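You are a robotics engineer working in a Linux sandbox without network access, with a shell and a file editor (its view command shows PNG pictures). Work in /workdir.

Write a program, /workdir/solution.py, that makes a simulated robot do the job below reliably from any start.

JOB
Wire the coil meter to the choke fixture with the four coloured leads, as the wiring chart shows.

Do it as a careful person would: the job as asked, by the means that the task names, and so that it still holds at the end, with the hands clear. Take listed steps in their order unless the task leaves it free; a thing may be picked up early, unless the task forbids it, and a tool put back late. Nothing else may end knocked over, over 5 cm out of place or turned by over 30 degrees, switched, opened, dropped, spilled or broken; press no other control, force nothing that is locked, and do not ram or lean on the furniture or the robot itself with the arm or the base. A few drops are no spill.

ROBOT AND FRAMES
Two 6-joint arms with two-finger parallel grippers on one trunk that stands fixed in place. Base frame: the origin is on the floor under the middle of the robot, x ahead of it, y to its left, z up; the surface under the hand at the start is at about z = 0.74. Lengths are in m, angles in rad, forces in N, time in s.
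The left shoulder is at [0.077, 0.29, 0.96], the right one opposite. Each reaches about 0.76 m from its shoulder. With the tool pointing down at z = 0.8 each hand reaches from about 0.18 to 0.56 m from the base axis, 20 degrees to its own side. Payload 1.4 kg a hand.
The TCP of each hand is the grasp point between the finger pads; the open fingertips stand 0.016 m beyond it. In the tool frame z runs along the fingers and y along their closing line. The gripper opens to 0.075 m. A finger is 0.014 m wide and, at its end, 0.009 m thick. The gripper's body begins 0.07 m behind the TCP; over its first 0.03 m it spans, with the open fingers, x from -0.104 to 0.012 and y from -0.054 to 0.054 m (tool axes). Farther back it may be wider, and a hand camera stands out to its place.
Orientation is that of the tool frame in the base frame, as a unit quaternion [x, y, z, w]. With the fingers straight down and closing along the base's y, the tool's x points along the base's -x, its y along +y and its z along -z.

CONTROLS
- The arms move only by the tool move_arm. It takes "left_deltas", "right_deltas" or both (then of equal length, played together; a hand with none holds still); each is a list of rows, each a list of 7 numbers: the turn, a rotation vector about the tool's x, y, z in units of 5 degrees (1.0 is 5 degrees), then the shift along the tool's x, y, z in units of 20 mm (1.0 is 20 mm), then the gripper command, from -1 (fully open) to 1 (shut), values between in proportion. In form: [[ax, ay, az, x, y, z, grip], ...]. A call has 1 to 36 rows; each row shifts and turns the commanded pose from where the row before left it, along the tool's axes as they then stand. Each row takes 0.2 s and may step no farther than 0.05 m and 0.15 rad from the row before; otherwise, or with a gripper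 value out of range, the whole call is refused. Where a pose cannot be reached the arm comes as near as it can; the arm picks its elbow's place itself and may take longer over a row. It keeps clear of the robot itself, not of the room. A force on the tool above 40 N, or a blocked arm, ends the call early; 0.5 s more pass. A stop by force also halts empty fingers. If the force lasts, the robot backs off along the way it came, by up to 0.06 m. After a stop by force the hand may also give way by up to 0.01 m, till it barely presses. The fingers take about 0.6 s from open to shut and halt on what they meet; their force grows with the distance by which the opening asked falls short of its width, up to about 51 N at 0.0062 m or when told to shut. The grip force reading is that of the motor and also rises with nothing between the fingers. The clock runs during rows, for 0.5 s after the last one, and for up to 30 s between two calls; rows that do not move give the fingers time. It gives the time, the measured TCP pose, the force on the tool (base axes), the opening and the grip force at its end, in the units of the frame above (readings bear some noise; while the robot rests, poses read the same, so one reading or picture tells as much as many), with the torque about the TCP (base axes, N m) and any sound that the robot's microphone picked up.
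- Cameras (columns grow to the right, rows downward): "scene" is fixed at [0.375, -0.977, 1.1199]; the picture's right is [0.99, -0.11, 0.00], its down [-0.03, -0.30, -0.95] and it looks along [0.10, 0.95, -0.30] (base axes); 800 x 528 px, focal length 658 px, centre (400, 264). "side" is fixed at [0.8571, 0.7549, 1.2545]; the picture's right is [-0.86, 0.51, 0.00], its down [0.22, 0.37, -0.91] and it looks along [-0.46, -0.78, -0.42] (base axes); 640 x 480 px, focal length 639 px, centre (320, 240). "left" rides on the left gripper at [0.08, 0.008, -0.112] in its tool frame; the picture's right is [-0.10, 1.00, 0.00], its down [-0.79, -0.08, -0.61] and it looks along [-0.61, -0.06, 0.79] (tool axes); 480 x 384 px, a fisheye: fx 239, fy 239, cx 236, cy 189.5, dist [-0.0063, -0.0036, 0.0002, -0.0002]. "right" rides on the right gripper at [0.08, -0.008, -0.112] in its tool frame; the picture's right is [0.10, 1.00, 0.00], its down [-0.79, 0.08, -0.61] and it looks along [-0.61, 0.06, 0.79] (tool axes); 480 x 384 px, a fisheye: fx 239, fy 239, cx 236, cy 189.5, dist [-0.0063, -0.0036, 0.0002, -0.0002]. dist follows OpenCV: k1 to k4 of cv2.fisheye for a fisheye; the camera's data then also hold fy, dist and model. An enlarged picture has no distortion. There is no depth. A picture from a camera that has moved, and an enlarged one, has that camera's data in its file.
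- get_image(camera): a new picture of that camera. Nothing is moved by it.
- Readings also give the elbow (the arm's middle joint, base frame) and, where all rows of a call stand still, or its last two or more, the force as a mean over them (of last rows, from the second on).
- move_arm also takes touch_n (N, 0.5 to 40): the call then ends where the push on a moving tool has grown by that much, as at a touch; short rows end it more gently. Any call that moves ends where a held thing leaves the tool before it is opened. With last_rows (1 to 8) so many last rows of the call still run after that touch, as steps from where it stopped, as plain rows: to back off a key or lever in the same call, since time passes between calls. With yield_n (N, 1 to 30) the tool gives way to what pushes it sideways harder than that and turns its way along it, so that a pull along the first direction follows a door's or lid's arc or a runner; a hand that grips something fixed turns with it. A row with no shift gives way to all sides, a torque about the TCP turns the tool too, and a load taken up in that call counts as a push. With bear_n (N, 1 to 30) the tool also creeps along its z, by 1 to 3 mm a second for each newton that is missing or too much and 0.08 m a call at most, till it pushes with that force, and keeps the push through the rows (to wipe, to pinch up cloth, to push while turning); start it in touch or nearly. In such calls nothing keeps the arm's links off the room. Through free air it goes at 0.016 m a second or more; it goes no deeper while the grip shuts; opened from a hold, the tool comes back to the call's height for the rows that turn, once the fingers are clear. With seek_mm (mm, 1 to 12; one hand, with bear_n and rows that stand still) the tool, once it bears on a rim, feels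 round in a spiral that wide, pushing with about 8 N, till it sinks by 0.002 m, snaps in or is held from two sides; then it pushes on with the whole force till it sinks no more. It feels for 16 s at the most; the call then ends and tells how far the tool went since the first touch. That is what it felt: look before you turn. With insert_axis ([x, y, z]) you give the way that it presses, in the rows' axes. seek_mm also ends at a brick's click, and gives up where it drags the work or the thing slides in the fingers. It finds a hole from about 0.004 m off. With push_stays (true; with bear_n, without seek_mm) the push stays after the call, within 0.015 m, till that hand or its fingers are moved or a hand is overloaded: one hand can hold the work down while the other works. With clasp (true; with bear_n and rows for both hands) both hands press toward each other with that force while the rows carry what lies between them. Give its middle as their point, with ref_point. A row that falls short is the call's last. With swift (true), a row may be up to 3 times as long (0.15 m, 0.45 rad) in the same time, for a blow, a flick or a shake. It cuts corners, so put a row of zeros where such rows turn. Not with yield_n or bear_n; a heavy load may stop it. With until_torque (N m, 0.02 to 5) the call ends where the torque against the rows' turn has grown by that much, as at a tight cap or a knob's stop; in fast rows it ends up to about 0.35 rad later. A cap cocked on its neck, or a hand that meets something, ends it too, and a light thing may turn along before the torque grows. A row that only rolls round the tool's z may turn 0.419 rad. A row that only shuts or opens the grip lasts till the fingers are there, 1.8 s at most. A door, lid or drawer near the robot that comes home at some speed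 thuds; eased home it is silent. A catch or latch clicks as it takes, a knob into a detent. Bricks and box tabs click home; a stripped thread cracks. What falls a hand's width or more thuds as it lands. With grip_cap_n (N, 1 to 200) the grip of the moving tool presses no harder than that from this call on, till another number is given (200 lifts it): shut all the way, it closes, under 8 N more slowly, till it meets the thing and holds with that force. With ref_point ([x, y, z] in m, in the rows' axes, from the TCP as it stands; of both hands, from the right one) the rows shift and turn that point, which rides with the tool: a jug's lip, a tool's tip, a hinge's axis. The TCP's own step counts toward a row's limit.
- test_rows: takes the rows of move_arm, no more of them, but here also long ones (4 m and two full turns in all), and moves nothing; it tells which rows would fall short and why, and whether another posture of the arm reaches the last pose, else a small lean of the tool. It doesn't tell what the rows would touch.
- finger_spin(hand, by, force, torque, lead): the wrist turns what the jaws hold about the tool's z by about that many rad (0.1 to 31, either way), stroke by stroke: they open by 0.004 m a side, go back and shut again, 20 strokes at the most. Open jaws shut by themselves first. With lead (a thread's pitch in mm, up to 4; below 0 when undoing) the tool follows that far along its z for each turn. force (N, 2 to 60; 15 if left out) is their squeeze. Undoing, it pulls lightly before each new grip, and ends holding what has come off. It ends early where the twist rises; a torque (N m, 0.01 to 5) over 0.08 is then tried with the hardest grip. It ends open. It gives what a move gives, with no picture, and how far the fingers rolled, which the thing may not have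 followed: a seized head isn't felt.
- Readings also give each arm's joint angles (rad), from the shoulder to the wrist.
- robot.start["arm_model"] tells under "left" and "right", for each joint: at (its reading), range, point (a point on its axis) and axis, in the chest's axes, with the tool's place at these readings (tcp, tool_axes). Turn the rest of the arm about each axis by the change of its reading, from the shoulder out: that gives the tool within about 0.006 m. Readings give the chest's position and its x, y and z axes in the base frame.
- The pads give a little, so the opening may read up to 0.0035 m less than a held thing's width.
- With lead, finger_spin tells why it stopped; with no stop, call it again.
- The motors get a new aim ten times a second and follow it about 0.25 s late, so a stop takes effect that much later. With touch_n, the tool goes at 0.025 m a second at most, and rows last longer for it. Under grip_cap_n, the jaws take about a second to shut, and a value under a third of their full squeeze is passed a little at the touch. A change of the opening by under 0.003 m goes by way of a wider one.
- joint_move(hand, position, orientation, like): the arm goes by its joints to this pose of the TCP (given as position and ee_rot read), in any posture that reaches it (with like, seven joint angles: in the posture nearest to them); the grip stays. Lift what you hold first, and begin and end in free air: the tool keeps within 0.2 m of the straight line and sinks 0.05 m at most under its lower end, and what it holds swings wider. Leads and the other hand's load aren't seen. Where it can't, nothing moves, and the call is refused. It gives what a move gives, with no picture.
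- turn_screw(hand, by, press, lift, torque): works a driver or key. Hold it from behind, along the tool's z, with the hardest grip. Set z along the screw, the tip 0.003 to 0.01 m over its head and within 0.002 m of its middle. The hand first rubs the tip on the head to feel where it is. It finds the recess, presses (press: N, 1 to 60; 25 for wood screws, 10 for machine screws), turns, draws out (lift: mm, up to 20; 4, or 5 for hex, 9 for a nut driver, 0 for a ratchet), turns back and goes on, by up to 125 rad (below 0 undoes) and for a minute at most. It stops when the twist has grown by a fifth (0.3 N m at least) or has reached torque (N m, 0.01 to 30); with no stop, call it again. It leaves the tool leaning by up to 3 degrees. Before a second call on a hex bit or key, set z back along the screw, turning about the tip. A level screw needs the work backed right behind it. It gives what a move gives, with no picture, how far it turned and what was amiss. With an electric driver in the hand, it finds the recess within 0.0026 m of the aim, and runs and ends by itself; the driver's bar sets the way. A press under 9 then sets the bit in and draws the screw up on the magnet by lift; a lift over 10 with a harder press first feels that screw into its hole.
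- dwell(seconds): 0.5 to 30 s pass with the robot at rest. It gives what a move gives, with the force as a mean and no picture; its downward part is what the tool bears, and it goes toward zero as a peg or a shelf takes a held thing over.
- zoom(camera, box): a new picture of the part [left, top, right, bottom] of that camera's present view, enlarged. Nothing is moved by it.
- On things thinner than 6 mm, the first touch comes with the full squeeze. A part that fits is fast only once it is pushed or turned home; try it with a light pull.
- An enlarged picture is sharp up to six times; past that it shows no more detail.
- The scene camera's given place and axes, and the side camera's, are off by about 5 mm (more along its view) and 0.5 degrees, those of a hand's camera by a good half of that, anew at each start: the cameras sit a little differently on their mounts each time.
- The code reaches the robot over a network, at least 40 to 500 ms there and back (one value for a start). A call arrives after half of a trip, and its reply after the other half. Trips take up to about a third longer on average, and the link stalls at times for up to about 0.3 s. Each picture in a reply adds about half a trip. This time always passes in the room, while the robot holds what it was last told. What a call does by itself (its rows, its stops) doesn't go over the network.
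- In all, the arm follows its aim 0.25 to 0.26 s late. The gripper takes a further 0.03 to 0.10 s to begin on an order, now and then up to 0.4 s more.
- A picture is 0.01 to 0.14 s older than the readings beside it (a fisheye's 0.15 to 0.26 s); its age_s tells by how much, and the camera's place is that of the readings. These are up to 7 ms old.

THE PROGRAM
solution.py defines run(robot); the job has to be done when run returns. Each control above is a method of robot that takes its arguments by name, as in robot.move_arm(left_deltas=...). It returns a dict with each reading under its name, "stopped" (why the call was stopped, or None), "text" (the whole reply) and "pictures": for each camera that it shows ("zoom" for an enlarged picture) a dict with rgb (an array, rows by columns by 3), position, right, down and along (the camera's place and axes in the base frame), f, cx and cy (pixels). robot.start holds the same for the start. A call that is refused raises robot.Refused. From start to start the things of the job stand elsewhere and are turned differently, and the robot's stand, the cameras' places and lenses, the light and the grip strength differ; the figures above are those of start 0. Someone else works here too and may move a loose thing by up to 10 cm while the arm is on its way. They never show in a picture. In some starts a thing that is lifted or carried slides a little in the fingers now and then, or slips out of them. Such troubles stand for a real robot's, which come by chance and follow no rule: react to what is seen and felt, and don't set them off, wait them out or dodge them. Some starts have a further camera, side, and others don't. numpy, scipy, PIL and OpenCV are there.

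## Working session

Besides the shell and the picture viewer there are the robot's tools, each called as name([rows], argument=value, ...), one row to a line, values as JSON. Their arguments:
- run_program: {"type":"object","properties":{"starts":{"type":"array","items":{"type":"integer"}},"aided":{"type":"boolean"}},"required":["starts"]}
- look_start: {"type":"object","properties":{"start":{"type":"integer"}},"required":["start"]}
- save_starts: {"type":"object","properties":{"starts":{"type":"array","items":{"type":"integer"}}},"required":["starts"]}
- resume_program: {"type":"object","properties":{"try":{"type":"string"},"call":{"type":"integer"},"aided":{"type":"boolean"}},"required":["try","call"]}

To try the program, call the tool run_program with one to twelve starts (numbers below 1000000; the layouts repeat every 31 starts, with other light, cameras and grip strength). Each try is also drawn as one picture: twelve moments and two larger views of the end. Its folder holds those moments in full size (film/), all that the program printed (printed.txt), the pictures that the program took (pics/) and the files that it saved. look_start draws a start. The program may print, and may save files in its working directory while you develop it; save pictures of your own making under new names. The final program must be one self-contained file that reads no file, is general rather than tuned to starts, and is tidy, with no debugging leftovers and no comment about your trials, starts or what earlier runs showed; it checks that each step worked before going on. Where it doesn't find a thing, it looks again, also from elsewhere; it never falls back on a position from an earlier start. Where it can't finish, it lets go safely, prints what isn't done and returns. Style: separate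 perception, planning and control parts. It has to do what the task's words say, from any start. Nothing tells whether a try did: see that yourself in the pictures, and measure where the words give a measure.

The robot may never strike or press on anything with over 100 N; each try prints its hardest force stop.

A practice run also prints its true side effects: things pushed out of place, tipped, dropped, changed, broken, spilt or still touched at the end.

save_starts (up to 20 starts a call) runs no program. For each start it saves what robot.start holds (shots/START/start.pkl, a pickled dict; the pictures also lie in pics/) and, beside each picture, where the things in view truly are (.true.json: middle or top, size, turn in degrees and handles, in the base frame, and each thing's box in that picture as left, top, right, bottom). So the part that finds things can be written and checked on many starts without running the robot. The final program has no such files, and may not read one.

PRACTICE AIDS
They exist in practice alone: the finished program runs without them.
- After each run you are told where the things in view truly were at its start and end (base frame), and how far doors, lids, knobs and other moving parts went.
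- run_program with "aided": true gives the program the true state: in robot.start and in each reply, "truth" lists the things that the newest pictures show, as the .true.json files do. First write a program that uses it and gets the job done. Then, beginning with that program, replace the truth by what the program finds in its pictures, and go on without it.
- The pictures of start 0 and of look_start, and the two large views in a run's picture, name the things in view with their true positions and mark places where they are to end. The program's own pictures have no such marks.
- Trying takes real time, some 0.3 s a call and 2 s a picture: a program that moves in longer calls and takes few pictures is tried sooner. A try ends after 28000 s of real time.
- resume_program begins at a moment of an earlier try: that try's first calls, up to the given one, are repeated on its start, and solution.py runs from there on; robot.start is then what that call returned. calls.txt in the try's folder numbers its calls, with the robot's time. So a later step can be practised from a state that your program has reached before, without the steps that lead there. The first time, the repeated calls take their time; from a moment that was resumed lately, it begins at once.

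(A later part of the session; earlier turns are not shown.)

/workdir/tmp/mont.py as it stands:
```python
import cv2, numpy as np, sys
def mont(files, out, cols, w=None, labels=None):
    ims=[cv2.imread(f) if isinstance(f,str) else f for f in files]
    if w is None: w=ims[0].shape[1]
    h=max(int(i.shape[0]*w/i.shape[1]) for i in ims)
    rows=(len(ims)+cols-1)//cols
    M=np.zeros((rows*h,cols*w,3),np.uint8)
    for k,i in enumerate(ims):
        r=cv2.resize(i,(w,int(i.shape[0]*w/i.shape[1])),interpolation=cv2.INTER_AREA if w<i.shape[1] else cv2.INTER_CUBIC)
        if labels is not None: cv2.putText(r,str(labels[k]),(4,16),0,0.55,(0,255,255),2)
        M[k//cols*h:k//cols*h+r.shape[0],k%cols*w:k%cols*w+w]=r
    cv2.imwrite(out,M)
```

```bash
cd /workdir; cat src/p70_job.py src/p90_dev.py
```

```text
# ======================================================================
# Control: the job
# ======================================================================

Bench = namedtuple("Bench", "front right left")


class CannotFinish(Exception):
    """Something that the job needs was not found."""


class Cell:
    """What is known about the bench, and the moves and looks that keep it up to date."""

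    def __init__(self, robot):
        self.robot = robot
        self.estimate = Estimate()
        self.hands = [Hand(robot, side, self.estimate) for side in ("left", "right")]
        self.unparked = set(self.hands)
        self.wiring = self.bench = None
        self.lying = {colour: [] for colour in COLOURS}
        self.standing = {}

    def socket(self, colour, kind, box=None):
        return (box or self.estimate.box(kind)).apply(socket_place(self.wiring[colour][kind]))

    def room(self, without=None):
        return Room({kind: self.estimate.box(kind) for kind in self.estimate.found},
                    [upright_plug(self.socket(*end), 0, 0) for end in self.standing if end != without],
                    [plug for plugs in self.lying.values() for plug in plugs])

    def hands_near(self, point):
        return sorted(self.hands, key=lambda hand: np.linalg.norm(hand.chain.points[0] - point))

    def travel(self, hand, goal, *onward):
        """Bring a hand to a pose over all that is in the way, with the other hand parked."""
        for other in self.unparked - {hand}:
            self.park(other)
        self.unparked.add(hand)
        return self.cross(hand, goal, *onward)

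    def cross(self, hand, goal, *onward):
        for _ in range(2):
            far = np.linalg.norm((goal.p - hand.pose.p)[:2]) > 0.16
            path = hand.route(self.room(), hand.pose, goal, max(hand.opening, hand.width),
                              BENCH + (0.15 if far else 0.03))
            path += [q for a, b in itertools.pairwise([goal, *onward]) for q in hand.line(a, b)]
            if hand.follow(path, 0.8 if hand.holds_plug else 1.0):
                return True
        return False

    def park(self, hand):
        shoulder = hand.chain.points[0]
        outward = np.sign(shoulder[1]) * np.radians(50)
        place = shoulder * [1, 1, 0] + 0.26 * bearing(outward) + (BENCH + 0.25) * UP
        self.cross(hand, Pose(place, tool_axes(outward, 0.15)))
        self.unparked.discard(hand)

    def go_to_see(self, hand, target, distance, **wishes):
        pose = hand.viewpoint(self.room(), np.array(target), distance, **wishes)
        note("go_to_see", hand.side, target, pose and pose.p)  # DEV
        return pose is not None and self.travel(hand, pose)

    def take_in(self, hand, kind, sighting):
        """Learn from a sighting of a box; gives that box's pose as seen, or None."""
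        if sighting is None or sighting.met < 100:
            note("no sighting", kind.name, sighting and sighting.met)  # DEV
            return None
        seen = hand.pose.inverse() @ sighting.pose
        if not self.estimate.observe(hand.side, hand.chain, hand.reading, kind,
                                     sighting._replace(pose=seen)):
            return None
        return hand.pose @ seen

    def measure(self, hand, kind):
        """Measure a box from where a hand is; if it is not where expected, search the view."""
        def closely(guess):
            view = hand.look(guess.p, 0.25)
            return self.take_in(hand, kind, measure_box(view, kind, guess, 0.04)) is not None

        if kind in self.estimate.found and closely(self.estimate.box(kind)):
            return True
        rough = find_box(hand.look(), kind)
        return rough is not None and closely(rough.pose)

    def locate_box(self, kind, hands):
        """Look for a box, where it was last seen first and then all over the bench."""
        places = [self.estimate.box(kind).p] if kind in self.estimate.found else []
        places += [(x, y, kind.top) for x in (0.45, 0.55, 0.35) for y in (0, 0.2, -0.2)]
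        for place, hand in itertools.product(places, hands):
            if self.go_to_see(hand, place, 0.28, tilts=(25, 35, 15)) and self.measure(hand, kind):
                return
        raise CannotFinish(f"the {kind.name} was not found")

    def locate_camera(self, hand):
        place = locate_camera(hand.in_tool_frame(hand.look(hand.pose.p, 0.16)), hand.width)
        note("camera", hand.side, hand.mount.p * 1e3, place is not None and place * 1e3)  # DEV
        if place is not None:
            hand.mount.p = place
        return place is not None

    def chart_views(self):
        """Pictures that may show the chart: from the fixed cameras, then from the hands."""
        def with_closer(camera, view):
            yield view
            extent = chart_extent(view)
            if extent is not None:
                closer = View(enlarged(self.robot, camera, view, *extent))
                closer.pose = view.pose
                yield closer

        for camera in ("scene", "side"):
            if camera in self.robot.start["pictures"]:
                yield from with_closer(camera, View(self.robot.start["pictures"][camera]))
        behind = self.estimate.box(FIXTURE).p * [0, 1, 0] + [self.estimate.box(METER).p[0] + 0.27, 0, 0]
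        for aside, distance in itertools.product((-0.08, 0.12, -0.28, 0.32), (0.48, 0.56)):
            target = behind + [0, aside, BENCH + 0.12]
            hand = self.hands_near(target)[0]
            if self.go_to_see(hand, target, distance, tilts=(52, 45, 60)):
                yield from with_closer(hand.side, hand.look())

    def remember(self, colour, plugs):
        """Put plugs just seen in the place of those known before."""
        others = [old for old in self.lying[colour]
                  if all(np.linalg.norm(old.p - new.p) > 0.02 for new in plugs)]
        self.lying[colour] = (plugs + others)[:sum((colour, kind) not in self.standing for kind in KINDS)]

    def notice_plugs(self, view):
        for colour in COLOURS:
            found = loose_plugs(view, colour, self.room(), 0.85)
            self.remember(colour, found)
            note("noticed", colour, [(plug.p, heading(plug.R[:, 2]) * 57.3) for plug in found]) if found else 0  # DEV

    def side_places(self):
        """Where to look for leads: beside and between the boxes, nearer and farther."""
        middle = np.mean([self.estimate.box(kind).p for kind in KINDS], axis=0) * [1, 1, 0]
        return [middle + [x, y, BENCH] for x in (-0.08, -0.17, 0.03) for y in (0.38, -0.38, 0)]

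    def locate_plugs(self, colour):
        """The loose plugs of a lead, looked for where last seen first and then all over."""
        places = [(middle_of(plug), 0.22) for plug in self.lying[colour]]
        places += [(place, 0.33) for place in self.side_places()]
        for place, distance in places:
            hand = next((h for h in self.hands_near(place) if self.go_to_see(h, place, distance)), None)
            if hand is None:
                continue
            view = hand.look()
            self.notice_plugs(view)
            plugs = self.measure_plugs(hand, colour, loose_plugs(view, colour, self.room(), 0.6))
            if plugs:
                self.remember(colour, plugs)
                return plugs
        return []

    def measure_plugs(self, hand, colour, guesses):
        """Those of the guesses that a closer picture bears out, measured in it."""
        plugs, view = [], None
        for guess in guesses[:3]:
            if view is None or not view.shows(view.project(middle_of(guess)), 70):
                view = hand.look(middle_of(guess), 0.15)
            plug = track_plug(view, colour, guess, 0.012)
            if plug is not None and all(np.linalg.norm(plug.p - other.p) > 0.008 for other in plugs):
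                plugs.append(plug)
            if len(plugs) + sum(end[0] == colour for end in self.standing) == len(KINDS):
                break
        return plugs

    def survey(self):
        """Find the boxes, calibrate both hands on them, read the chart and find the leads."""
        for hand, kind in zip(self.hands, KINDS):
            self.locate_camera(hand)
            self.measure(hand, kind)
        self.unparked.clear()
        for kind in KINDS:
            if kind not in self.estimate.found:
                self.unparked.update(self.hands)
                self.locate_box(kind, self.hands)
        meter = self.estimate.box(METER).p
        self.bench = Bench(meter[0] - 0.215, meter[1] - 0.55, meter[1] + 0.4)
        self.unparked.update(self.hands)
        for hand, place, kinds in zip(self.hands, self.side_places(), (KINDS[::-1], KINDS)):
            for kind in kinds:
                if self.go_to_see(hand, self.estimate.box(kind).p, 0.24, tilts=(30, 40, 20)):
                    self.measure(hand, kind)
            if self.go_to_see(hand, place, 0.34):
                self.notice_plugs(hand.look())
        self.wiring = next(filter(None, map(read_chart, self.chart_views())), None)
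        if self.wiring is None:
            raise CannotFinish("the wiring chart could not be read")
        note("wiring", {c: [k.sockets[i] for k, i in e.items()] for c, e in self.wiring.items()})  # DEV


class Wiring:
    """The steps of the job."""

    def __init__(self, cell):
        self.cell = cell

    def take(self, pick, colour):
        """Grip a lying plug, guided by the camera; gives its pose in the hand, or None."""
        cell, hand, plug = self.cell, pick.arm, pick.plug
        cell.lying[colour] = [other for other in cell.lying[colour] if other is not plug]
        room = cell.room()
        beside = room.distances(plug.apply([[0, 0, -0.008], [0, 0, -0.028]]), room.lying).min()
        hand.opening = float(np.clip(beside + 0.004, 0.018, 0.03))
        cell.travel(hand, grip_pose(plug, pick.grip, 0.04))
        resting = False
        for _ in range(7):
            seen = track_plug(hand.look(middle_of(plug), 0.075), colour, plug, 0.018)
            if seen is None or not can_take(hand, room, seen, pick.grip, -0.002):
                break
            plug, pose = seen, hand.pose
            goal = grip_pose(plug, pick.grip)
            above, aside, along = np.abs(plug.local(pose.p) - plug.local(goal.p))
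            note("take", resting, along * 1e3, aside * 1e3, above * 1e3, pose.gap(goal)[1] * 57.3, plug.p)  # DEV
            lined_up = aside < 0.35 * (hand.opening - 2 * PLUG_RADIUS) and pose.gap(goal)[1] < 0.08
            if resting and lined_up and aside < 0.003 and along < 0.004:
                hand.set_opening(0)
                if hand.holds_plug:
                    return centred(pose.inverse() @ plug)
                hand.set_opening(PASSING_OPENING)
                break
            resting = not resting and lined_up and above < 0.025 and hand.touch_down(goal)
            if resting:
                rise = hand.pose.p[2] - goal.p[2]
                resting = rise < 0.007
                plug = plug.shifted(resting * rise * UP)
            else:
                hand.glide(goal.shifted(0.016 * UP))
        cell.remember(colour, [plug])
        hand.glide(hand.pose.shifted(0.03 * UP))
        return None

    def lay_down(self, hand, colour, held, spot):
        """Lay a held plug on a spot, coming from behind so that its cable trails."""
        tool = spot @ held.inverse()
        self.cell.travel(hand, tool.shifted(0.035 * UP - 0.012 * spot.R[:, 2]), tool.shifted(0.008 * UP))
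        if hand.holds_plug:
            hand.touch_down(tool)
        hand.set_opening(0.024)
        hand.glide(hand.pose.shifted(0.03 * UP))
        self.cell.remember(colour, [spot])

    def put_back(self, hand, colour, kind, held):
        """Lay down a plug that could not be plugged in."""
        cell, room = self.cell, self.cell.room()
        hand.glide(hand.pose.shifted(0.03 * UP))
        near = lying_plug(hand.pose.p, np.pi)
        spots = laying_spots(room, near, hand.pose.p, self.mate(colour, kind), cell.bench)
        spot = next((s for s in spots if can_take(hand, room, s, PLUGGING_GRIP, 0.005)), None)
        if spot is not None and hand.holds_plug:
            self.lay_down(hand, colour, held, spot)
        else:
            hand.set_opening(PASSING_OPENING)

    def mate(self, colour, kind):
        """Where the other end of a lead is plugged in, if it is."""
        other = next(other for other in KINDS if other is not kind)
        return self.cell.socket(colour, other) if (colour, other) in self.cell.standing else None

    def look_at_socket(self, hand, colour, kind, by_labels=False):
        """A close view of a socket, and where that socket is in it (None if the box is not there)."""
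        cell = self.cell
        box, socket = cell.estimate.box(kind), cell.socket(colour, kind)
        plate = socket + box.R @ [BOX_FRONT, 0, -kind.plate]
        view = hand.look(0.42 * (plate + hand.pose.p) + 0.16 * box.p, 0.15)
        sighting = (measure_box(view, kind, box, 0.03) if by_labels
                    else fit_box(view, kind, align_box(view, kind, box, 0.008)))
        box = cell.take_in(hand, kind, sighting)
        view.pose = hand.pose @ hand.mount
        return view, None if box is None else cell.socket(colour, kind, box)

    def stand(self, hand, colour, kind, held):
        """Push a held plug into its socket until it stands there; gives the azimuth, or None."""
        cell = self.cell
        for _ in range(2):
            azimuth = plugging_azimuth(hand, cell.room(), cell.estimate.box(kind),
                                       cell.socket(colour, kind), held)
            if azimuth is None:
                return None
            over = upright_plug(cell.socket(colour, kind), azimuth, PIN_LENGTH + 0.04)
            if not cell.travel(hand, over @ held.inverse()) or not hand.holds_plug:
                return None
            view, socket = self.look_at_socket(hand, colour, kind, by_labels=True)
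            if socket is not None:
                break
            cell.locate_box(kind, [hand])
        else:
            return None
        leads = iter((-0.001, -0.005, 0.003, -0.009, 0.007))
        lead, pressed = next(leads), False
        for _ in range(24):
            held = self.check_held(hand, view, colour, held)
            if held is None or socket is None:
                return None
            tip = tip_of(hand.pose @ held)
            height = tip[2] - socket[2]
            miss = np.linalg.norm((tip - socket - lead * bearing(azimuth))[:2])
            note("stand", colour, kind.name, "tip", (tip - socket) @ rotation(azimuth * UP) * 1e3, "lean", (hand.pose @ held).R[:2, 2] * 57.3, truth(colour))  # DEV
            if height < -0.007:
                return azimuth
            if pressed and height > -0.003:
                lead, pressed = next(leads, None), False
                if lead is None:
                    return None
                hand.glide(hand.pose.shifted(0.005 * UP))
            elif height < -0.003 or (height < 0.006 and miss < 0.0013):
                depth = height + PIN_LENGTH - FIRST_STOP
                stages = [(height + 0.002, 0), (height + 0.005, 1.5), (depth, 3.5), (depth + 0.002, STAND_FORCE)]
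                hand.press(tip, [stage for stage in stages if stage[0] > 0], depth)
                pressed = True
            else:
                gap = PIN_LENGTH + (0.012 if height > 0.025 else 0.003)
                hand.glide(upright_plug(socket + lead * bearing(azimuth), azimuth, gap) @ held.inverse())
            view, socket = self.look_at_socket(hand, colour, kind)
        return None

    def check_held(self, hand, view, colour, held):
        """The held plug's pose as it is now; None if it is gone or no longer fit to plug in."""
        seen = find_held_plug(hand.in_tool_frame(view), colour, held) if hand.holds_plug else None
        if seen is None:
            return None
        shift, swing = held.gap(seen)
        if shift < 0.003 and swing < 0.1:
            return Pose(held.apply(held.local(seen.p) * [0, 1, 1]), held.R)
        return seen if swing < 0.15 else None

    def press_home(self, hand, colour, kind, azimuth):
        """Grip a standing plug steeply and press it until it snaps in; gives its gap or None."""
        cell, end = self.cell, (colour, kind)
        socket, forces = cell.socket(*end), iter((HOME_FORCE, 1.3 * HOME_FORCE, 1.6 * HOME_FORCE))
        gap, moves = FIRST_STOP, 0
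        while moves < 8:
            goal = homing_pose(hand, cell.room(end), socket, azimuth)
            if goal is None:
                break
            miss = goal.local(hand.pose.p)
            note("home", colour, kind.name, gap * 1e3, miss * 1e3, truth(colour))  # DEV
            if moves == 0 or abs(miss[1]) > 0.0015 or np.linalg.norm(miss) > 0.004:
                hand.glide(goal)
                moves += 1
            else:
                force = next(forces, None)
                if force is None:
                    break
                hand.set_opening(0)
                if hand.holds_plug:
                    hand.press(socket, [(0.5 * gap, 0.5 * force), (gap, force)], gap)
                hand.set_opening(PASSING_OPENING)
            view, socket = self.look_at_socket(hand, colour, kind)
            gap = None if socket is None else standing_gap(view, colour, socket)
            if gap is None or gap < SEATED_GAP:
                break
        hand.glide(hand.pose.shifted(0.015 * UP - 0.035 * bearing(azimuth)))
        return gap

    def connect(self, colour, kind):
        """Plug a loose end of a lead into its socket on a box."""
        cell = self.cell
        for _ in range(8):
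            plugs = cell.locate_plugs(colour)
            pick = plan_pick(cell.hands, cell.room(), plugs, cell.estimate.box(kind),
                             cell.socket(colour, kind), self.mate(colour, kind), cell.bench)
            note("PICK", colour, kind.name, pick and (pick.arm.side, pick.plug.p, pick.grip, pick.spot and (pick.spot.p, heading(pick.spot.R[:, 2]) * 57.3)), truth(colour))  # DEV
            if pick is None:
                return
            hand, held = pick.arm, self.take(pick, colour)
            if held is None:
                continue
            if pick.spot is not None:
                self.lay_down(hand, colour, held, pick.spot)
                continue
            azimuth = self.stand(hand, colour, kind, held)
            if azimuth is None:
                self.put_back(hand, colour, kind, held)
                continue
            hand.set_opening(PASSING_OPENING)
            gap = self.press_home(hand, colour, kind, azimuth)
            note("DONE", colour, kind.name, gap, truth(colour))  # DEV
            if gap is not None:
                cell.standing[colour, kind] = gap
                return

    def order(self):
        """The ends to plug in: outer leads first, and each lead into the nearer box first."""
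        cell = self.cell
        middle = np.mean([cell.estimate.box(kind).p[1] for kind in KINDS])
        side = {colour: np.mean([plug.p[1] for plug in cell.lying[colour]] or [middle])
                for colour in COLOURS}
        return [(colour, kind) for colour in sorted(COLOURS, key=lambda c: -abs(side[c] - middle))
                for kind in sorted(KINDS, key=lambda k: abs(cell.estimate.box(k).p[1] - side[colour]))]


def run(robot):
    robot = Recorder(robot)  # DEV
    cell = Cell(robot)
    try:
        cell.survey()
        wiring = Wiring(cell)
        for colour, kind in wiring.order():
            wiring.connect(colour, kind)
    except CannotFinish as trouble:
        print("Not done:", trouble)
    for hand in list(cell.unparked):
        cell.park(hand)
    print("gaps", {(c, k.name): round(g * 1e3, 1) for (c, k), g in cell.standing.items()}, "cpu", time.process_time())  # DEV


import time, pickle, sys
np.set_printoptions(precision=3, suppress=True, linewidth=250)
DEVSTATE = {"calls": 0, "truth": [], "log": None, "clock": 0}


def _short(x):
    if isinstance(x, (float, np.floating)):
        return f"{x:.3f}" if abs(x) < 2 else f"{x:.1f}"
    if isinstance(x, np.ndarray):
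        return "[" + " ".join(f"{v:.3f}" if np.abs(x).max() < 1.3 else f"{v:.1f}" for v in x.ravel()) + "]"
    if isinstance(x, (list, tuple)):
        return "(" + " ".join(map(_short, x)) + ")"
    return str(x)


def note(*a):
    if DEVSTATE["log"] is None:
        DEVSTATE["log"] = open("log.txt", "w")
    print(f"#{DEVSTATE['calls']} {DEVSTATE['clock']:.0f}s", *map(_short, a), file=DEVSTATE["log"], flush=True)


def odd(reply):
    return [l for l in reply["text"].split("\n") if not l.startswith(("left_", "right_", "chest", "clock", "left joints", "right joints", "truth"))] or ""


def truth(colour):
    return [(np.array(t["centre"]), t.get("yaw"), t.get("tilt")) for t in DEVSTATE["truth"] if t["name"] == colour + " plug"]


def record(hand, view):
    with open("views.pkl", "ab") as f:
        pickle.dump(dict(call=DEVSTATE["calls"], side=hand.side, p=view.pose.p, R=view.pose.R, reading=hand.reading, state=hand.estimate.state.copy(),
                         mount=(hand.mount.p, hand.mount.R), width=hand.width, truth=DEVSTATE["truth"]), f)


class Recorder:
    def __init__(self, robot):
        self._robot, self.start, self.Refused = robot, robot.start, robot.Refused

    def __getattr__(self, name):
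        def call(**kw):
            reply = getattr(self._robot, name)(**kw)
            DEVSTATE["calls"] += 1
            if DEVSTATE["calls"] == 520:
                raise CannotFinish("dev limit")
            DEVSTATE["clock"] = reply.get("clock", DEVSTATE["clock"])
            if reply.get("pictures") and "truth" in reply:
                DEVSTATE["truth"] = reply["truth"]
            return reply
        return call
```

```bash
cd /workdir; for s in 2 1 10 18; do echo == $s; grep -E "PICK|DONE|moved True|no sighting|stop|reach" runs/013_start$s/log.txt | cut -c1-200; done
```

```text
== 2
#23 40s PICK green fixture (right [0.339 -0.376 0.746] (-0.559 False) None) (([0.345 -0.374 0.746] -103.0 90) ([0.335 -0.417 0.746] -103.0 90))
#41 70s PICK green fixture (right [0.352 -0.203 0.746] (-0.559 False) None) (([0.349 -0.217 0.747] 16.0 90) ([0.354 -0.427 0.747] 149.0 90))
#62 107s PICK green fixture (right [0.337 -0.198 0.746] (-0.559 False) None) (([0.336 -0.211 0.750] 19.0 70) ([0.361 -0.417 0.747] 145.0 90))
#91 156s DONE green fixture -0.001 (([0.360 -0.142 0.786] 87.0 1) ([0.359 -0.397 0.747] -25.0 90))
#94 159s PICK green meter (right [0.362 -0.409 0.746] (-0.559 False) None) (([0.360 -0.142 0.786] 87.0 1) ([0.359 -0.397 0.747] -25.0 90))
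#119 206s DONE green meter -0.001 (([0.359 -0.142 0.786] 87.0 0) ([0.404 0.093 0.800] 9.0 2))
#123 214s PICK yellow meter (left [0.303 0.457 0.746] (-0.559 False) None) (([0.306 0.493 0.746] -75.0 90) ([0.318 0.450 0.746] -75.0 90))
#146 256s DONE yellow meter -0.001 (([0.327 0.497 0.747] -137.0 90) ([0.404 0.201 0.800] -93.0 2))
#149 259s PICK yellow fixture (left [0.315 0.515 0.746] (-0.559 False) None) (([0.327 0.497 0.747] -137.0 90) ([0.404 0.201 0.800] -93.0 1))
#174 303s PICK yellow fixture (right [0.224 0.018 0.746] (-0.209 False) ([0.240 0.044 0.746] -105.0)) (([0.232 0.016 0.747] -87.0 90) ([0.403 0.201 0.800] -94.0 1))
#192 342s PICK yellow fixture (right [0.231 0.053 0.746] (-0.209 False) ([0.240 0.044 0.746] -105.0)) (([0.238 0.051 0.748] -73.0 82) ([0.403 0.201 0.800] -94.0 1))
#211 382s PICK yellow fixture (right [0.231 0.051 0.746] (-0.209 False) ([0.240 0.044 0.746] -105.0)) (([0.238 0.051 0.748] -69.0 83) ([0.403 0.201 0.800] -94.0 1))
#230 422s PICK yellow fixture (right [0.235 0.047 0.746] (-0.209 False) ([0.240 0.044 0.746] -105.0)) (([0.242 0.047 0.748] -66.0 82) ([0.403 0.201 0.800] -94.0 0))
#248 460s PICK yellow fixture (right [0.234 0.048 0.746] (-0.209 False) ([0.240 0.044 0.746] -105.0)) (([0.240 0.048 0.748] -67.0 82) ([0.403 0.201 0.800] -94.0 0))
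#267 500s PICK yellow fixture (right [0.233 0.051 0.746] (-0.209 False) ([0.240 0.044 0.746] -105.0)) (([0.239 0.051 0.748] -68.0 82) ([0.403 0.201 0.800] -94.0 0))
#285 539s PICK yellow fixture (right [0.233 0.048 0.746] (-0.209 False) ([0.240 0.044 0.746] -105.0)) (([0.240 0.048 0.748] -66.0 83) ([0.403 0.201 0.800] -94.0 0))
#303 575s PICK blue meter (left [0.248 0.374 0.746] (-0.559 False) None) (([0.262 0.367 0.746] -88.0 90) ([0.263 0.323 0.746] -88.0 90))
#332 619s PICK blue meter (left [0.344 0.318 0.746] (-0.559 False) None) (([0.353 0.314 0.749] -68.0 77) ([0.297 0.327 0.747] -89.0 90))
#391 720s PICK blue meter (left [0.322 0.323 0.746] (0.000 False) ([0.315 0.374 0.746] 180.0)) (([0.374 0.331 0.750] -101.0 70) ([0.334 0.313 0.747] -96.0 90))
#405 737s PICK blue meter (left [0.356 0.347 0.746] (-0.559 False) None) (([0.366 0.344 0.747] 133.0 89) ([0.329 0.371 0.748] -102.0 85))
#426 773s PICK blue meter (left [0.361 0.302 0.746] (-0.559 False) None) (([0.372 0.300 0.747] 123.0 90) ([0.372 0.332 0.746] 92.0 90))
#445 793s PICK blue meter (left [0.362 0.302 0.746] (-0.559 False) None) (([0.372 0.300 0.747] 123.0 90) ([0.372 0.332 0.746] 91.0 90))
#464 814s PICK blue meter (left [0.362 0.302 0.746] (-0.559 False) None) (([0.372 0.300 0.747] 123.0 90) ([0.371 0.332 0.746] -72.0 90))
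#483 834s PICK blue meter (left [0.362 0.302 0.746] (-0.559 False) None) (([0.372 0.300 0.747] 123.0 90) ([0.371 0.332 0.746] -75.0 90))
#502 854s PICK blue fixture (left [0.362 0.302 0.746] (-0.559 False) None) (([0.372 0.300 0.747] 123.0 90) ([0.370 0.331 0.746] -83.0 90))
== 1
#24 39s PICK yellow meter (left [0.407 0.370 0.746] (0.000 False) ([0.362 0.353 0.746] 165.0)) (([0.425 0.413 0.746] -101.0 90) ([0.417 0.370 0.746] -101.0 90))
#40 57s PICK yellow meter (left [0.361 0.352 0.746] (-0.559 False) None) (([0.425 0.414 0.747] -99.0 90) ([0.371 0.350 0.746] -100.0 90))
#92 135s PICK yellow meter (left [0.337 0.231 0.746] (-0.559 False) None) (([0.439 0.396 0.747] -131.0 90) ([0.351 0.234 0.747] -91.0 87))
#112 151s PICK yellow meter (left [0.337 0.231 0.746] (-0.559 False) None) (([0.439 0.396 0.747] -131.0 90) ([0.351 0.234 0.747] -91.0 87))
#132 168s PICK yellow meter (left [0.337 0.231 0.746] (-0.559 False) None) (([0.439 0.396 0.747] -131.0 90) ([0.351 0.234 0.747] -91.0 87))
#152 185s PICK yellow meter (left [0.337 0.231 0.746] (-0.559 False) None) (([0.439 0.396 0.747] -131.0 90) ([0.351 0.234 0.747] -91.0 87))
#172 202s PICK yellow meter (left [0.337 0.231 0.746] (-0.559 False) None) (([0.439 0.396 0.747] -131.0 90) ([0.351 0.234 0.747] -91.0 87))
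#192 220s PICK yellow meter (left [0.337 0.231 0.746] (-0.559 False) None) (([0.439 0.396 0.747] -131.0 90) ([0.351 0.234 0.747] -91.0 87))
#212 237s PICK yellow fixture (left [0.337 0.231 0.746] (-0.559 False) None) (([0.439 0.396 0.747] -131.0 90) ([0.351 0.234 0.747] -91.0 87))
#232 255s PICK yellow fixture (left [0.337 0.231 0.746] (-0.559 False) None) (([0.439 0.396 0.747] -131.0 90) ([0.351 0.234 0.747] -91.0 87))
#252 272s PICK yellow fixture (left [0.337 0.231 0.746] (-0.559 False) None) (([0.439 0.396 0.747] -131.0 90) ([0.351 0.234 0.747] -91.0 87))
#272 290s PICK yellow fixture (left [0.337 0.231 0.746] (-0.559 False) None) (([0.439 0.396 0.747] -131.0 90) ([0.351 0.234 0.747] -91.0 87))
#292 306s PICK yellow fixture (left [0.337 0.231 0.746] (-0.559 False) None) (([0.439 0.396 0.747] -131.0 90) ([0.351 0.234 0.747] -91.0 87))
#312 324s PICK yellow fixture (left [0.338 0.231 0.746] (-0.559 False) None) (([0.439 0.396 0.747] -131.0 90) ([0.351 0.234 0.747] -91.0 87))
#332 341s PICK yellow fixture (left [0.337 0.231 0.746] (-0.559 False) None) (([0.439 0.396 0.747] -131.0 90) ([0.351 0.234 0.747] -91.0 87))
#352 359s PICK yellow fixture (left [0.337 0.231 0.746] (-0.559 False) None) (([0.439 0.396 0.747] -131.0 90) ([0.351 0.234 0.747] -91.0 87))
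#372 381s PICK green fixture (right [0.278 -0.446 0.746] (-0.559 False) None) (([0.305 -0.439 0.746] -92.0 90) ([0.303 -0.483 0.746] -92.0 90))
#399 423s DONE green fixture -0.001 (([0.387 -0.230 0.786] -91.0 1) ([0.312 -0.496 0.747] 137.0 90))
#402 427s PICK green meter (right [0.287 -0.512 0.746] (-0.559 False) None) (([0.387 -0.230 0.786] -91.0 1) ([0.312 -0.496 0.747] 137.0 90))
#431 482s DONE green meter -0.001 (([0.387 -0.230 0.786] -91.0 1) ([0.454 -0.007 0.800] 42.0 2))
#435 490s PICK blue meter (left [0.392 0.216 0.746] (0.209 False) ([0.362 0.293 0.746] 165.0)) (([0.429 0.255 0.747] -120.0 90) ([0.407 0.215 0.746] -118.0 90))
#450 507s PICK blue meter (left [0.399 0.251 0.746] (0.000 False) ([0.392 0.203 0.746] -150.0)) (([0.415 0.253 0.747] -103.0 90) ([0.405 0.281 0.748] -127.0 84))
#469 524s PICK blue meter (left [0.399 0.252 0.746] (0.000 False) ([0.392 0.203 0.746] -150.0)) (([0.413 0.253 0.747] -103.0 90) ([0.405 0.281 0.748] -128.0 84))
#488 540s PICK blue meter (left [0.397 0.251 0.746] (0.000 False) ([0.392 0.203 0.746] -150.0)) (([0.412 0.252 0.747] -102.0 90) ([0.405 0.281 0.748] -128.0 84))
#498 551s PICK blue meter (left [0.397 0.251 0.746] (0.000 False) ([0.392 0.203 0.746] -150.0)) (([0.412 0.253 0.747] -100.0 90) ([0.408 0.284 0.748] -132.0 84))
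#517 568s PICK blue meter (left [0.397 0.251 0.746] (0.000 False) ([0.392 0.203 0.746] -150.0)) (([0.411 0.253 0.747] -100.0 90) ([0.408 0.285 0.748] -133.0 84))
== 10
#24 42s PICK yellow meter (left [0.306 0.398 0.746] (-0.559 False) None) (([0.300 0.439 0.746] -87.0 90) ([0.303 0.395 0.746] -87.0 90))
#48 84s PICK yellow meter (left [0.363 0.191 0.746] (-0.559 False) None) (([0.363 0.398 0.747] 38.0 90) ([0.352 0.201 0.747] 154.0 90))
#66 117s PICK yellow meter (left [0.357 0.203 0.746] (-0.559 False) None) (([0.374 0.385 0.747] 42.0 90) ([0.346 0.212 0.747] 148.0 90))
#85 150s PICK yellow meter (left [0.368 0.197 0.746] (-0.559 False) None) (([0.389 0.359 0.747] 41.0 90) ([0.359 0.204 0.750] 117.0 70))
#107 187s PICK yellow meter (left [0.363 0.199 0.746] (-0.559 False) None) (([0.400 0.332 0.747] 38.0 90) ([0.357 0.206 0.747] 129.0 90))
#136 231s PICK yellow meter (left [0.353 0.212 0.746] (-0.559 False) None) (([0.364 0.367 0.747] 35.0 90) ([0.344 0.219 0.748] -25.0 81))
#187 330s no sighting meter 52
#196 347s PICK yellow meter (left [0.345 0.396 0.746] (-0.559 False) None) (([0.329 0.383 0.747] -159.0 90) ([0.336 0.216 0.750] 3.0 73))
#219 391s PICK yellow meter (left [0.337 0.276 0.746] (-0.559 False) None) (([0.331 0.277 0.750] -159.0 70) ([0.342 0.215 0.749] 39.0 76))
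#256 449s DONE yellow meter -0.001 (([0.403 0.101 0.800] 122.0 1) ([0.337 0.188 0.749] 79.0 79))
#259 452s PICK yellow fixture (left [0.342 0.192 0.746] (0.419 False) ([0.338 0.210 0.746] -165.0)) (([0.403 0.101 0.800] 122.0 1) ([0.337 0.188 0.749] 79.0 79))
#270 464s PICK yellow fixture (left [0.343 0.192 0.746] (0.419 False) ([0.338 0.210 0.746] -165.0)) (([0.403 0.101 0.800] 122.0 1) ([0.338 0.188 0.749] 79.0 79))
#281 476s PICK yellow fixture (left [0.344 0.192 0.746] (0.419 False) ([0.338 0.210 0.746] -165.0)) (([0.403 0.101 0.800] 122.0 1) ([0.338 0.188 0.749] 79.0 79))
#292 488s PICK yellow fixture (left [0.344 0.192 0.746] (0.419 False) ([0.338 0.210 0.746] -165.0)) (([0.403 0.101 0.800] 122.0 1) ([0.338 0.188 0.749] 79.0 79))
#303 501s PICK yellow fixture (left [0.344 0.192 0.746] (0.419 False) ([0.338 0.210 0.746] -165.0)) (([0.403 0.101 0.800] 122.0 0) ([0.338 0.188 0.749] 79.0 79))
#314 513s PICK yellow fixture (left [0.344 0.191 0.746] (0.419 False) ([0.338 0.210 0.746] -165.0)) (([0.403 0.101 0.800] 122.0 0) ([0.338 0.188 0.749] 79.0 79))
#322 522s PICK yellow fixture (left [0.344 0.192 0.746] (0.419 False) ([0.338 0.210 0.746] -165.0)) (([0.403 0.101 0.800] 122.0 0) ([0.338 0.188 0.749] 79.0 79))
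#333 534s PICK yellow fixture (left [0.344 0.191 0.746] (0.419 False) ([0.338 0.210 0.746] -165.0)) (([0.403 0.101 0.800] 122.0 0) ([0.338 0.188 0.749] 79.0 79))
#345 551s PICK green fixture (right [0.337 -0.431 0.746] (0.000 False) ([0.323 -0.420 0.746] 180.0)) (([0.337 -0.432 0.746] -120.0 90) ([0.315 -0.470 0.746] -120.0 90))
#361 571s PICK green fixture (right [0.321 -0.417 0.746] (-0.559 False) None) (([0.323 -0.412 0.747] -97.0 90) ([0.315 -0.470 0.747] -120.0 90))
#380 601s PICK green fixture (right [0.349 -0.323 0.746] (-0.559 False) None) (([0.347 -0.327 0.747] 44.0 90) ([0.335 -0.487 0.747] 127.0 90))
#398 633s PICK green fixture (right [0.356 -0.337 0.746] (-0.559 False) None) (([0.353 -0.339 0.750] 58.0 70) ([0.367 -0.460 0.747] 122.0 90))
#422 671s PICK green fixture (right [0.351 -0.325 0.746] (-0.559 False) None) (([0.351 -0.326 0.747] 63.0 90) ([0.378 -0.449 0.747] 124.0 90))
#444 705s PICK green fixture (right [0.392 -0.273 0.746] (-0.559 False) None) (([0.389 -0.278 0.747] 43.0 90) ([0.416 -0.418 0.747] 120.0 90))
#462 735s PICK green fixture (right [0.364 -0.319 0.746] (-0.559 False) None) (([0.365 -0.320 0.747] 66.0 90) ([0.426 -0.420 0.747] 134.0 90))
#480 765s PICK green fixture (right [0.383 -0.315 0.746] (0.000 False) ([0.353 -0.300 0.746] 150.0)) (([0.385 -0.314 0.746] 70.0 90) ([0.444 -0.406 0.747] 140.0 90))
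#496 784s PICK green meter (right [0.355 -0.306 0.746] (-0.559 False) None) (([0.355 -0.310 0.747] 59.0 90) ([0.420 -0.427 0.747] 146.0 90))
== 18
#24 47s PICK yellow meter (left [0.321 0.336 0.746] (-0.559 False) None) (([0.306 0.383 0.746] -70.0 90) ([0.321 0.342 0.746] -70.0 90))
#49 97s DONE yellow meter -0.001 (([0.335 0.378 0.747] 50.0 90) ([0.454 0.101 0.800] -98.0 2))
#52 101s PICK yellow fixture (left [0.340 0.385 0.746] (-0.559 False) None) (([0.336 0.379 0.747] 50.0 90) ([0.453 0.101 0.801] -98.0 1))
#74 149s PICK yellow fixture (right [0.269 -0.074 0.746] (0.000 False) ([0.282 -0.087 0.746] -105.0)) (([0.273 -0.069 0.747] -70.0 90) ([0.453 0.101 0.801] -98.0 1))
#90 174s PICK yellow fixture (right [0.271 -0.084 0.746] (0.000 False) ([0.282 -0.087 0.746] -105.0)) (([0.273 -0.077 0.747] -62.0 87) ([0.453 0.101 0.801] -99.0 1))
#106 198s PICK yellow fixture (right [0.276 -0.087 0.746] (0.000 False) ([0.282 -0.087 0.746] -105.0)) (([0.277 -0.079 0.747] -57.0 86) ([0.453 0.101 0.801] -99.0 1))
#122 223s PICK yellow fixture (right [0.275 -0.087 0.746] (0.000 False) ([0.282 -0.087 0.746] -105.0)) (([0.276 -0.078 0.747] -54.0 87) ([0.453 0.101 0.801] -99.0 0))
#138 249s PICK yellow fixture (right [0.276 -0.087 0.746] (0.000 False) ([0.282 -0.087 0.746] -105.0)) (([0.277 -0.079 0.747] -52.0 87) ([0.453 0.101 0.801] -99.0 0))
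#154 274s PICK yellow fixture (right [0.275 -0.088 0.746] (0.000 False) ([0.282 -0.087 0.746] -105.0)) (([0.276 -0.079 0.747] -52.0 88) ([0.453 0.101 0.800] -99.0 0))
#170 299s PICK yellow fixture (right [0.276 -0.088 0.746] (0.000 False) ([0.282 -0.087 0.746] -105.0)) (([0.277 -0.079 0.747] -53.0 87) ([0.453 0.101 0.800] -99.0 0))
#186 326s PICK green fixture (right [0.283 -0.431 0.746] (-0.559 False) None) (([0.296 -0.426 0.746] -121.0 90) ([0.274 -0.464 0.746] -121.0 90))
#204 360s PICK green fixture (right [0.349 -0.350 0.746] (-0.559 False) None) (([0.353 -0.352 0.747] 23.0 90) ([0.287 -0.478 0.747] 114.0 90))
#222 395s PICK green fixture (right [0.323 -0.361 0.746] (-0.559 False) None) (([0.331 -0.361 0.750] 42.0 70) ([0.293 -0.474 0.747] 119.0 90))
#247 440s PICK green fixture (right [0.389 -0.304 0.746] (-0.559 False) None) (([0.390 -0.308 0.750] 26.0 70) ([0.309 -0.454 0.747] 127.0 90))
#269 482s PICK green fixture (right [0.364 -0.351 0.746] (-0.559 False) None) (([0.370 -0.352 0.750] 67.0 70) ([0.314 -0.456 0.747] 124.0 90))
#299 534s PICK green fixture (right [0.389 -0.302 0.746] (-0.559 False) None) (([0.390 -0.307 0.747] -177.0 88) ([0.314 -0.454 0.747] 127.0 90))
#323 579s PICK green fixture (right [0.359 -0.346 0.746] (-0.559 False) None) (([0.368 -0.345 0.747] -126.0 90) ([0.318 -0.444 0.747] 122.0 90))
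#343 616s PICK green fixture (right [0.397 -0.306 0.746] (-0.559 False) None) (([0.402 -0.309 0.747] -150.0 90) ([0.326 -0.438 0.747] 125.0 90))
#361 651s PICK green meter (right [0.369 -0.347 0.746] (-0.559 False) None) (([0.377 -0.343 0.750] -125.0 70) ([0.332 -0.433 0.747] 120.0 90))
#381 676s PICK green meter (right [0.367 -0.347 0.746] (-0.559 False) None) (([0.377 -0.346 0.748] -122.0 84) ([0.331 -0.433 0.747] 121.0 90))
#401 701s PICK green meter (right [0.367 -0.347 0.746] (-0.559 False) None) (([0.377 -0.346 0.747] -123.0 85) ([0.330 -0.434 0.747] 123.0 90))
#421 726s PICK green meter (right [0.367 -0.347 0.746] (-0.559 False) None) (([0.377 -0.346 0.747] -124.0 86) ([0.328 -0.436 0.747] 124.0 90))
#441 750s PICK green meter (right [0.367 -0.348 0.746] (-0.559 False) None) (([0.376 -0.347 0.747] -125.0 85) ([0.327 -0.436 0.747] 122.0 90))
#484 826s DONE green meter -0.001 (([0.453 -0.007 0.800] -68.0 0) ([0.414 -0.329 0.751] 150.0 72))
#488 834s PICK blue meter (left [0.410 0.240 0.746] (0.000 False) ([0.342 0.243 0.746] 180.0)) (([0.433 0.277 0.747] -115.0 90) ([0.411 0.239 0.747] -120.0 90))
#500 855s play left 1 [0.368 0.239 0.755] lag [-8.4 29.9 29.8 120.8 21.1 0.8] F (-1.000 0.100 0.600) w 0.024 (stops so far: 1, the hardest at 40 N stopped in row 1 (left hand): the force on the tool p
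#501 857s play left 4 [0.370 0.239 0.782] lag [-1.8 2.6 15.1 105.2 19.0 4.5] F (-1.300 -0.100 0.200) w 0.024 (stops so far: 1, the hardest at 40 N)
#502 858s play left 5 [0.353 0.246 0.841] lag [8.7 19.9 -22.9 138.1 21.2 0.1] F (1.100 0.100 0.000) w 0.024 (stops so far: 1, the hardest at 40 N)
#504 858s PICK blue meter (left [0.370 0.235 0.746] (0.000 False) ([0.342 0.243 0.746] 180.0)) (([0.428 0.280 0.747] -110.0 90) ([0.372 0.236 0.747] -107.0 88))
#505 862s play left 6 [0.400 0.227 0.805] lag [9.0 35.4 9.2 91.6 15.0 4.6] F (-2.0 0.600 -0.100) w 0.030 (stops so far: 1, the hardest at 40 N)
#507 865s play left 5 [0.389 0.227 0.771] lag [4.5 21.3 37.1 76.8 14.9 7.6] F (-1.800 0.400 1.100) w 0.030 (stops so far: 1, the hardest at 40 N)
#509 867s play left 5 [0.386 0.230 0.755] lag [-0.3 24.0 38.9 80.3 14.8 -1.3] F (-0.500 -0.600 0.200) w 0.030 (stops so far: 1, the hardest at 40 N)
#510 868s play left 2 [0.386 0.230 0.754] lag [-0.0 30.6 42.4 70.2 14.7 -1.0] F (-1.100 0.000 4.1) w 0.030 (stops so far: 1, the hardest at 40 N)
#512 870s play left 1 [0.386 0.229 0.754] lag [-0.2 29.8 44.3 67.5 18.9 -1.1] F (-1.500 -0.100 3.4) w 0.011 (stops so far: 1, the hardest at 40 N)
#513 873s play left 9 [0.386 0.235 0.762] lag [1.3 18.9 47.5 180.4 36.1 10.2] F (3.0 -1.200 -0.800) w 0.011 (stops so far: 1, the hardest at 40 N)
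#514 875s play left 6 [0.386 0.235 0.756] lag [-6.2 25.3 60.8 173.4 45.4 2.6] F (3.0 -1.800 3.1) w 0.011 (stops so far: 1, the hardest at 40 N)
#515 876s play left 1 [0.383 0.235 0.755] lag [-7.7 22.5 61.7 163.4 47.7 2.9] F (-0.500 0.000 0.900) w 0.025 (stops so far: 2, the hardest at 40 N stopped in row 1 (left hand): the force on the tool p
#516 878s play left 4 [0.381 0.237 0.785] lag [2.0 19.6 30.4 87.7 32.4 11.0] F (0.300 -0.800 0.600) w 0.024 (stops so far: 2, the hardest at 40 N)
#517 880s play left 5 [0.352 0.245 0.837] lag [10.6 17.4 3.1 125.4 32.0 9.9] F (2.3 0.100 -0.300) w 0.024 (stops so far: 2, the hardest at 40 N)
#519 880s PICK blue meter (left [0.371 0.236 0.746] (0.000 False) ([0.342 0.243 0.746] 180.0)) (([0.428 0.280 0.747] -109.0 90) ([0.374 0.238 0.746] -102.0 90))
#521 888s play left 15 [0.225 0.487 0.962] lag [44.7 3.1 -106.0 141.9 133.0 45.8] F (0.100 0.200 0.800) w 0.030 (stops so far: 2, the hardest at 40 N)
```

View /workdir/runs/013_start2/film.png

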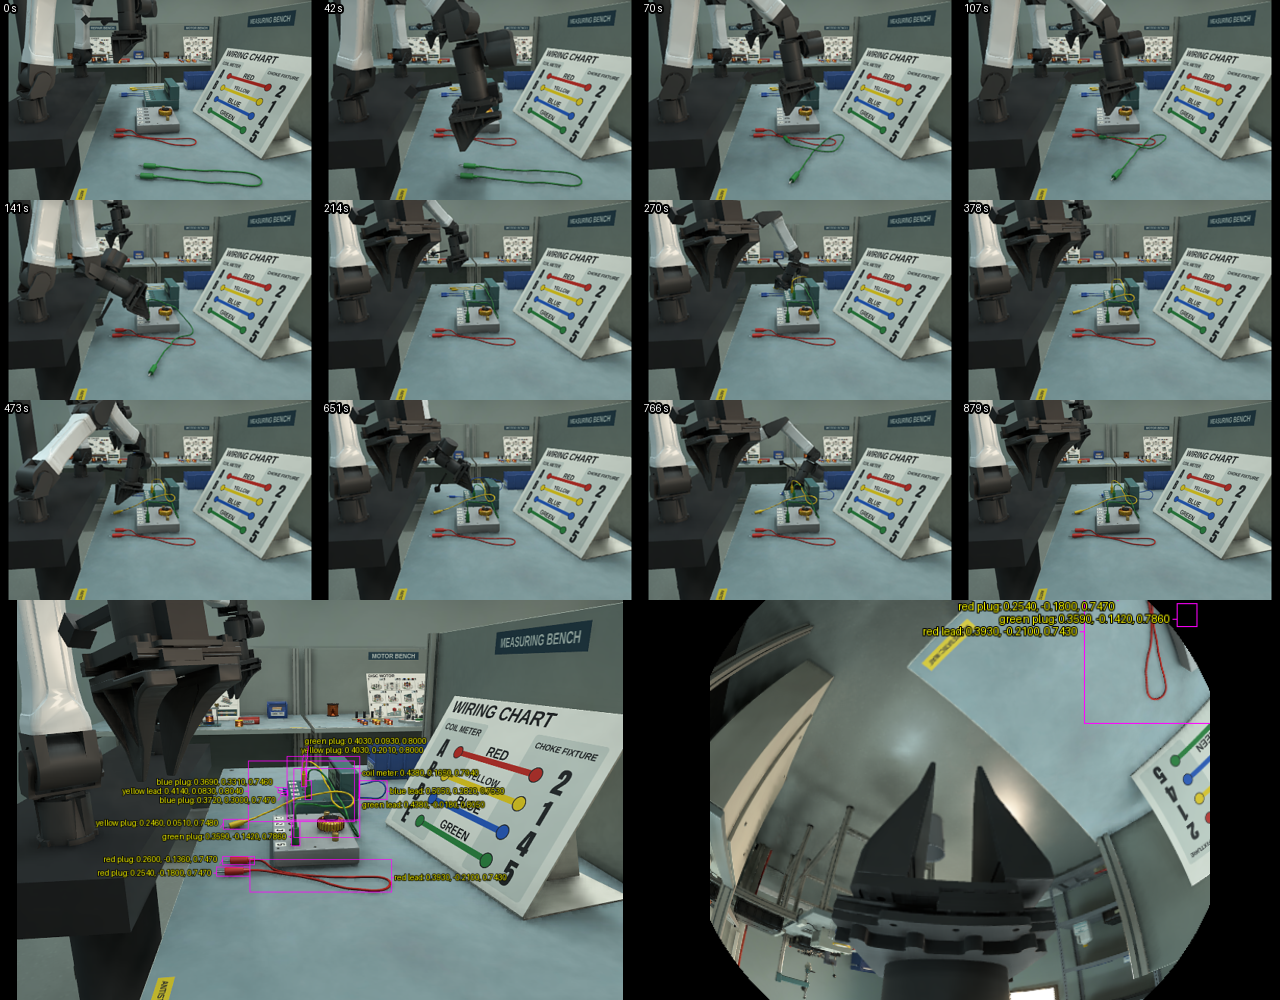

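```bash
cd /workdir/tmp; cat lib.py show.py; python show.py 013_start2 32 51 53 73 75 77 0.8
```

```text
import sys,pickle,json,time,glob,os
sys.path.insert(0,'/workdir/tmp')
exec(''.join(open(f).read() for f in sorted(glob.glob('/workdir/src/p[0-8]*.py'))))
np.set_printoptions(precision=3,suppress=True,linewidth=200)
from mont import mont
def start(st): return pickle.load(open(f'/workdir/shots/{st}/start.pkl','rb'))
def things(st):
    T={}
    for f in glob.glob(f'/workdir/shots/{st}/pics/*.true.json'):
        for t in json.load(open(f))['things']: T[(t['name'],tuple(t['centre']))]=t
    return list(T.values())
def true_box(T,kind):
    m=[t for t in T if kind.name in t['name']]
    if not m: return None
    m=m[0]; az=np.radians(m['yaw']+90); c=np.array(m['centre'])-0.035*bearing(az); c[2]=kind.top
    return Pose(c,rotation(az*UP))
def dots(v,px,col=(255,0,255),im=None,k=1):
    if im is None: im=cv2.resize(v.rgb.clip(0,255).astype(np.uint8)[:,:,::-1].copy(),None,fx=k,fy=k,interpolation=cv2.INTER_CUBIC)
    for p in (np.asarray(px).reshape(-1,2)+.5)*k-.5:
        if np.abs(p).max()<1e4: cv2.circle(im,tuple(np.round(p*16).astype(int).tolist()),14,col,-1,cv2.LINE_AA,4)
    return im
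def note(*a): print(*[round(x,3) if isinstance(x,float) else x for x in a])
class Run:
    def __init__(s,name):
        s.dir=glob.glob(f'/workdir/runs/*{name}')[0] if not os.path.isdir(f'/workdir/runs/{name}') else f'/workdir/runs/{name}'
        calls=[int(l.split()[0]) for l in open(s.dir+'/calls.txt') if l.split()[-1] in ('zoom','get_image')]
        files=sorted([f for f in glob.glob(s.dir+'/pics/*.png') if not os.path.basename(f).startswith('000')],key=lambda f:int(os.path.basename(f).split('_')[0]))
        s.files=dict(zip(calls,files)); s.rec={}
        with open(s.dir+'/views.pkl','rb') as f:
            while True:
                try: r=pickle.load(f)
                except EOFError: break
                s.rec[r['call']]=r
        s.log=open(s.dir+'/log.txt').read().split('\n')
    def img(s,n): return cv2.imread(s.files[n])
    def view(s,n):
        d=json.load(open(s.files[n][:-4]+'.json')); d['rgb']=s.img(n)[:,:,::-1]
        v=View(d)
        if n in s.rec: v.pose=Pose(s.rec[n]['p'],s.rec[n]['R'])
        return v
    def tool(s,n): r=s.rec[n]; return Pose(r['p'],r['R'])@Pose(*r['mount']).inverse()
    def show(s,ns,out='a.png',cols=4,scale=1.0):
        T=[]
        for n in ns:
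            n=min((k for k in s.files if k>=n),default=max(s.files)); im=s.img(n); cv2.putText(im,str(n),(5,25),0,.9,(255,0,255),2); T.append(cv2.resize(im,None,fx=scale,fy=scale,interpolation=cv2.INTER_AREA))
        mont(T,'/workdir/tmp/'+out,cols)
from lib import *
a=sys.argv[2:]; sc=1.0
if '.' in a[-1]: sc=float(a.pop())
Run(sys.argv[1]).show([int(x) for x in a],cols=4 if sc>.7 else 6,scale=sc)
```

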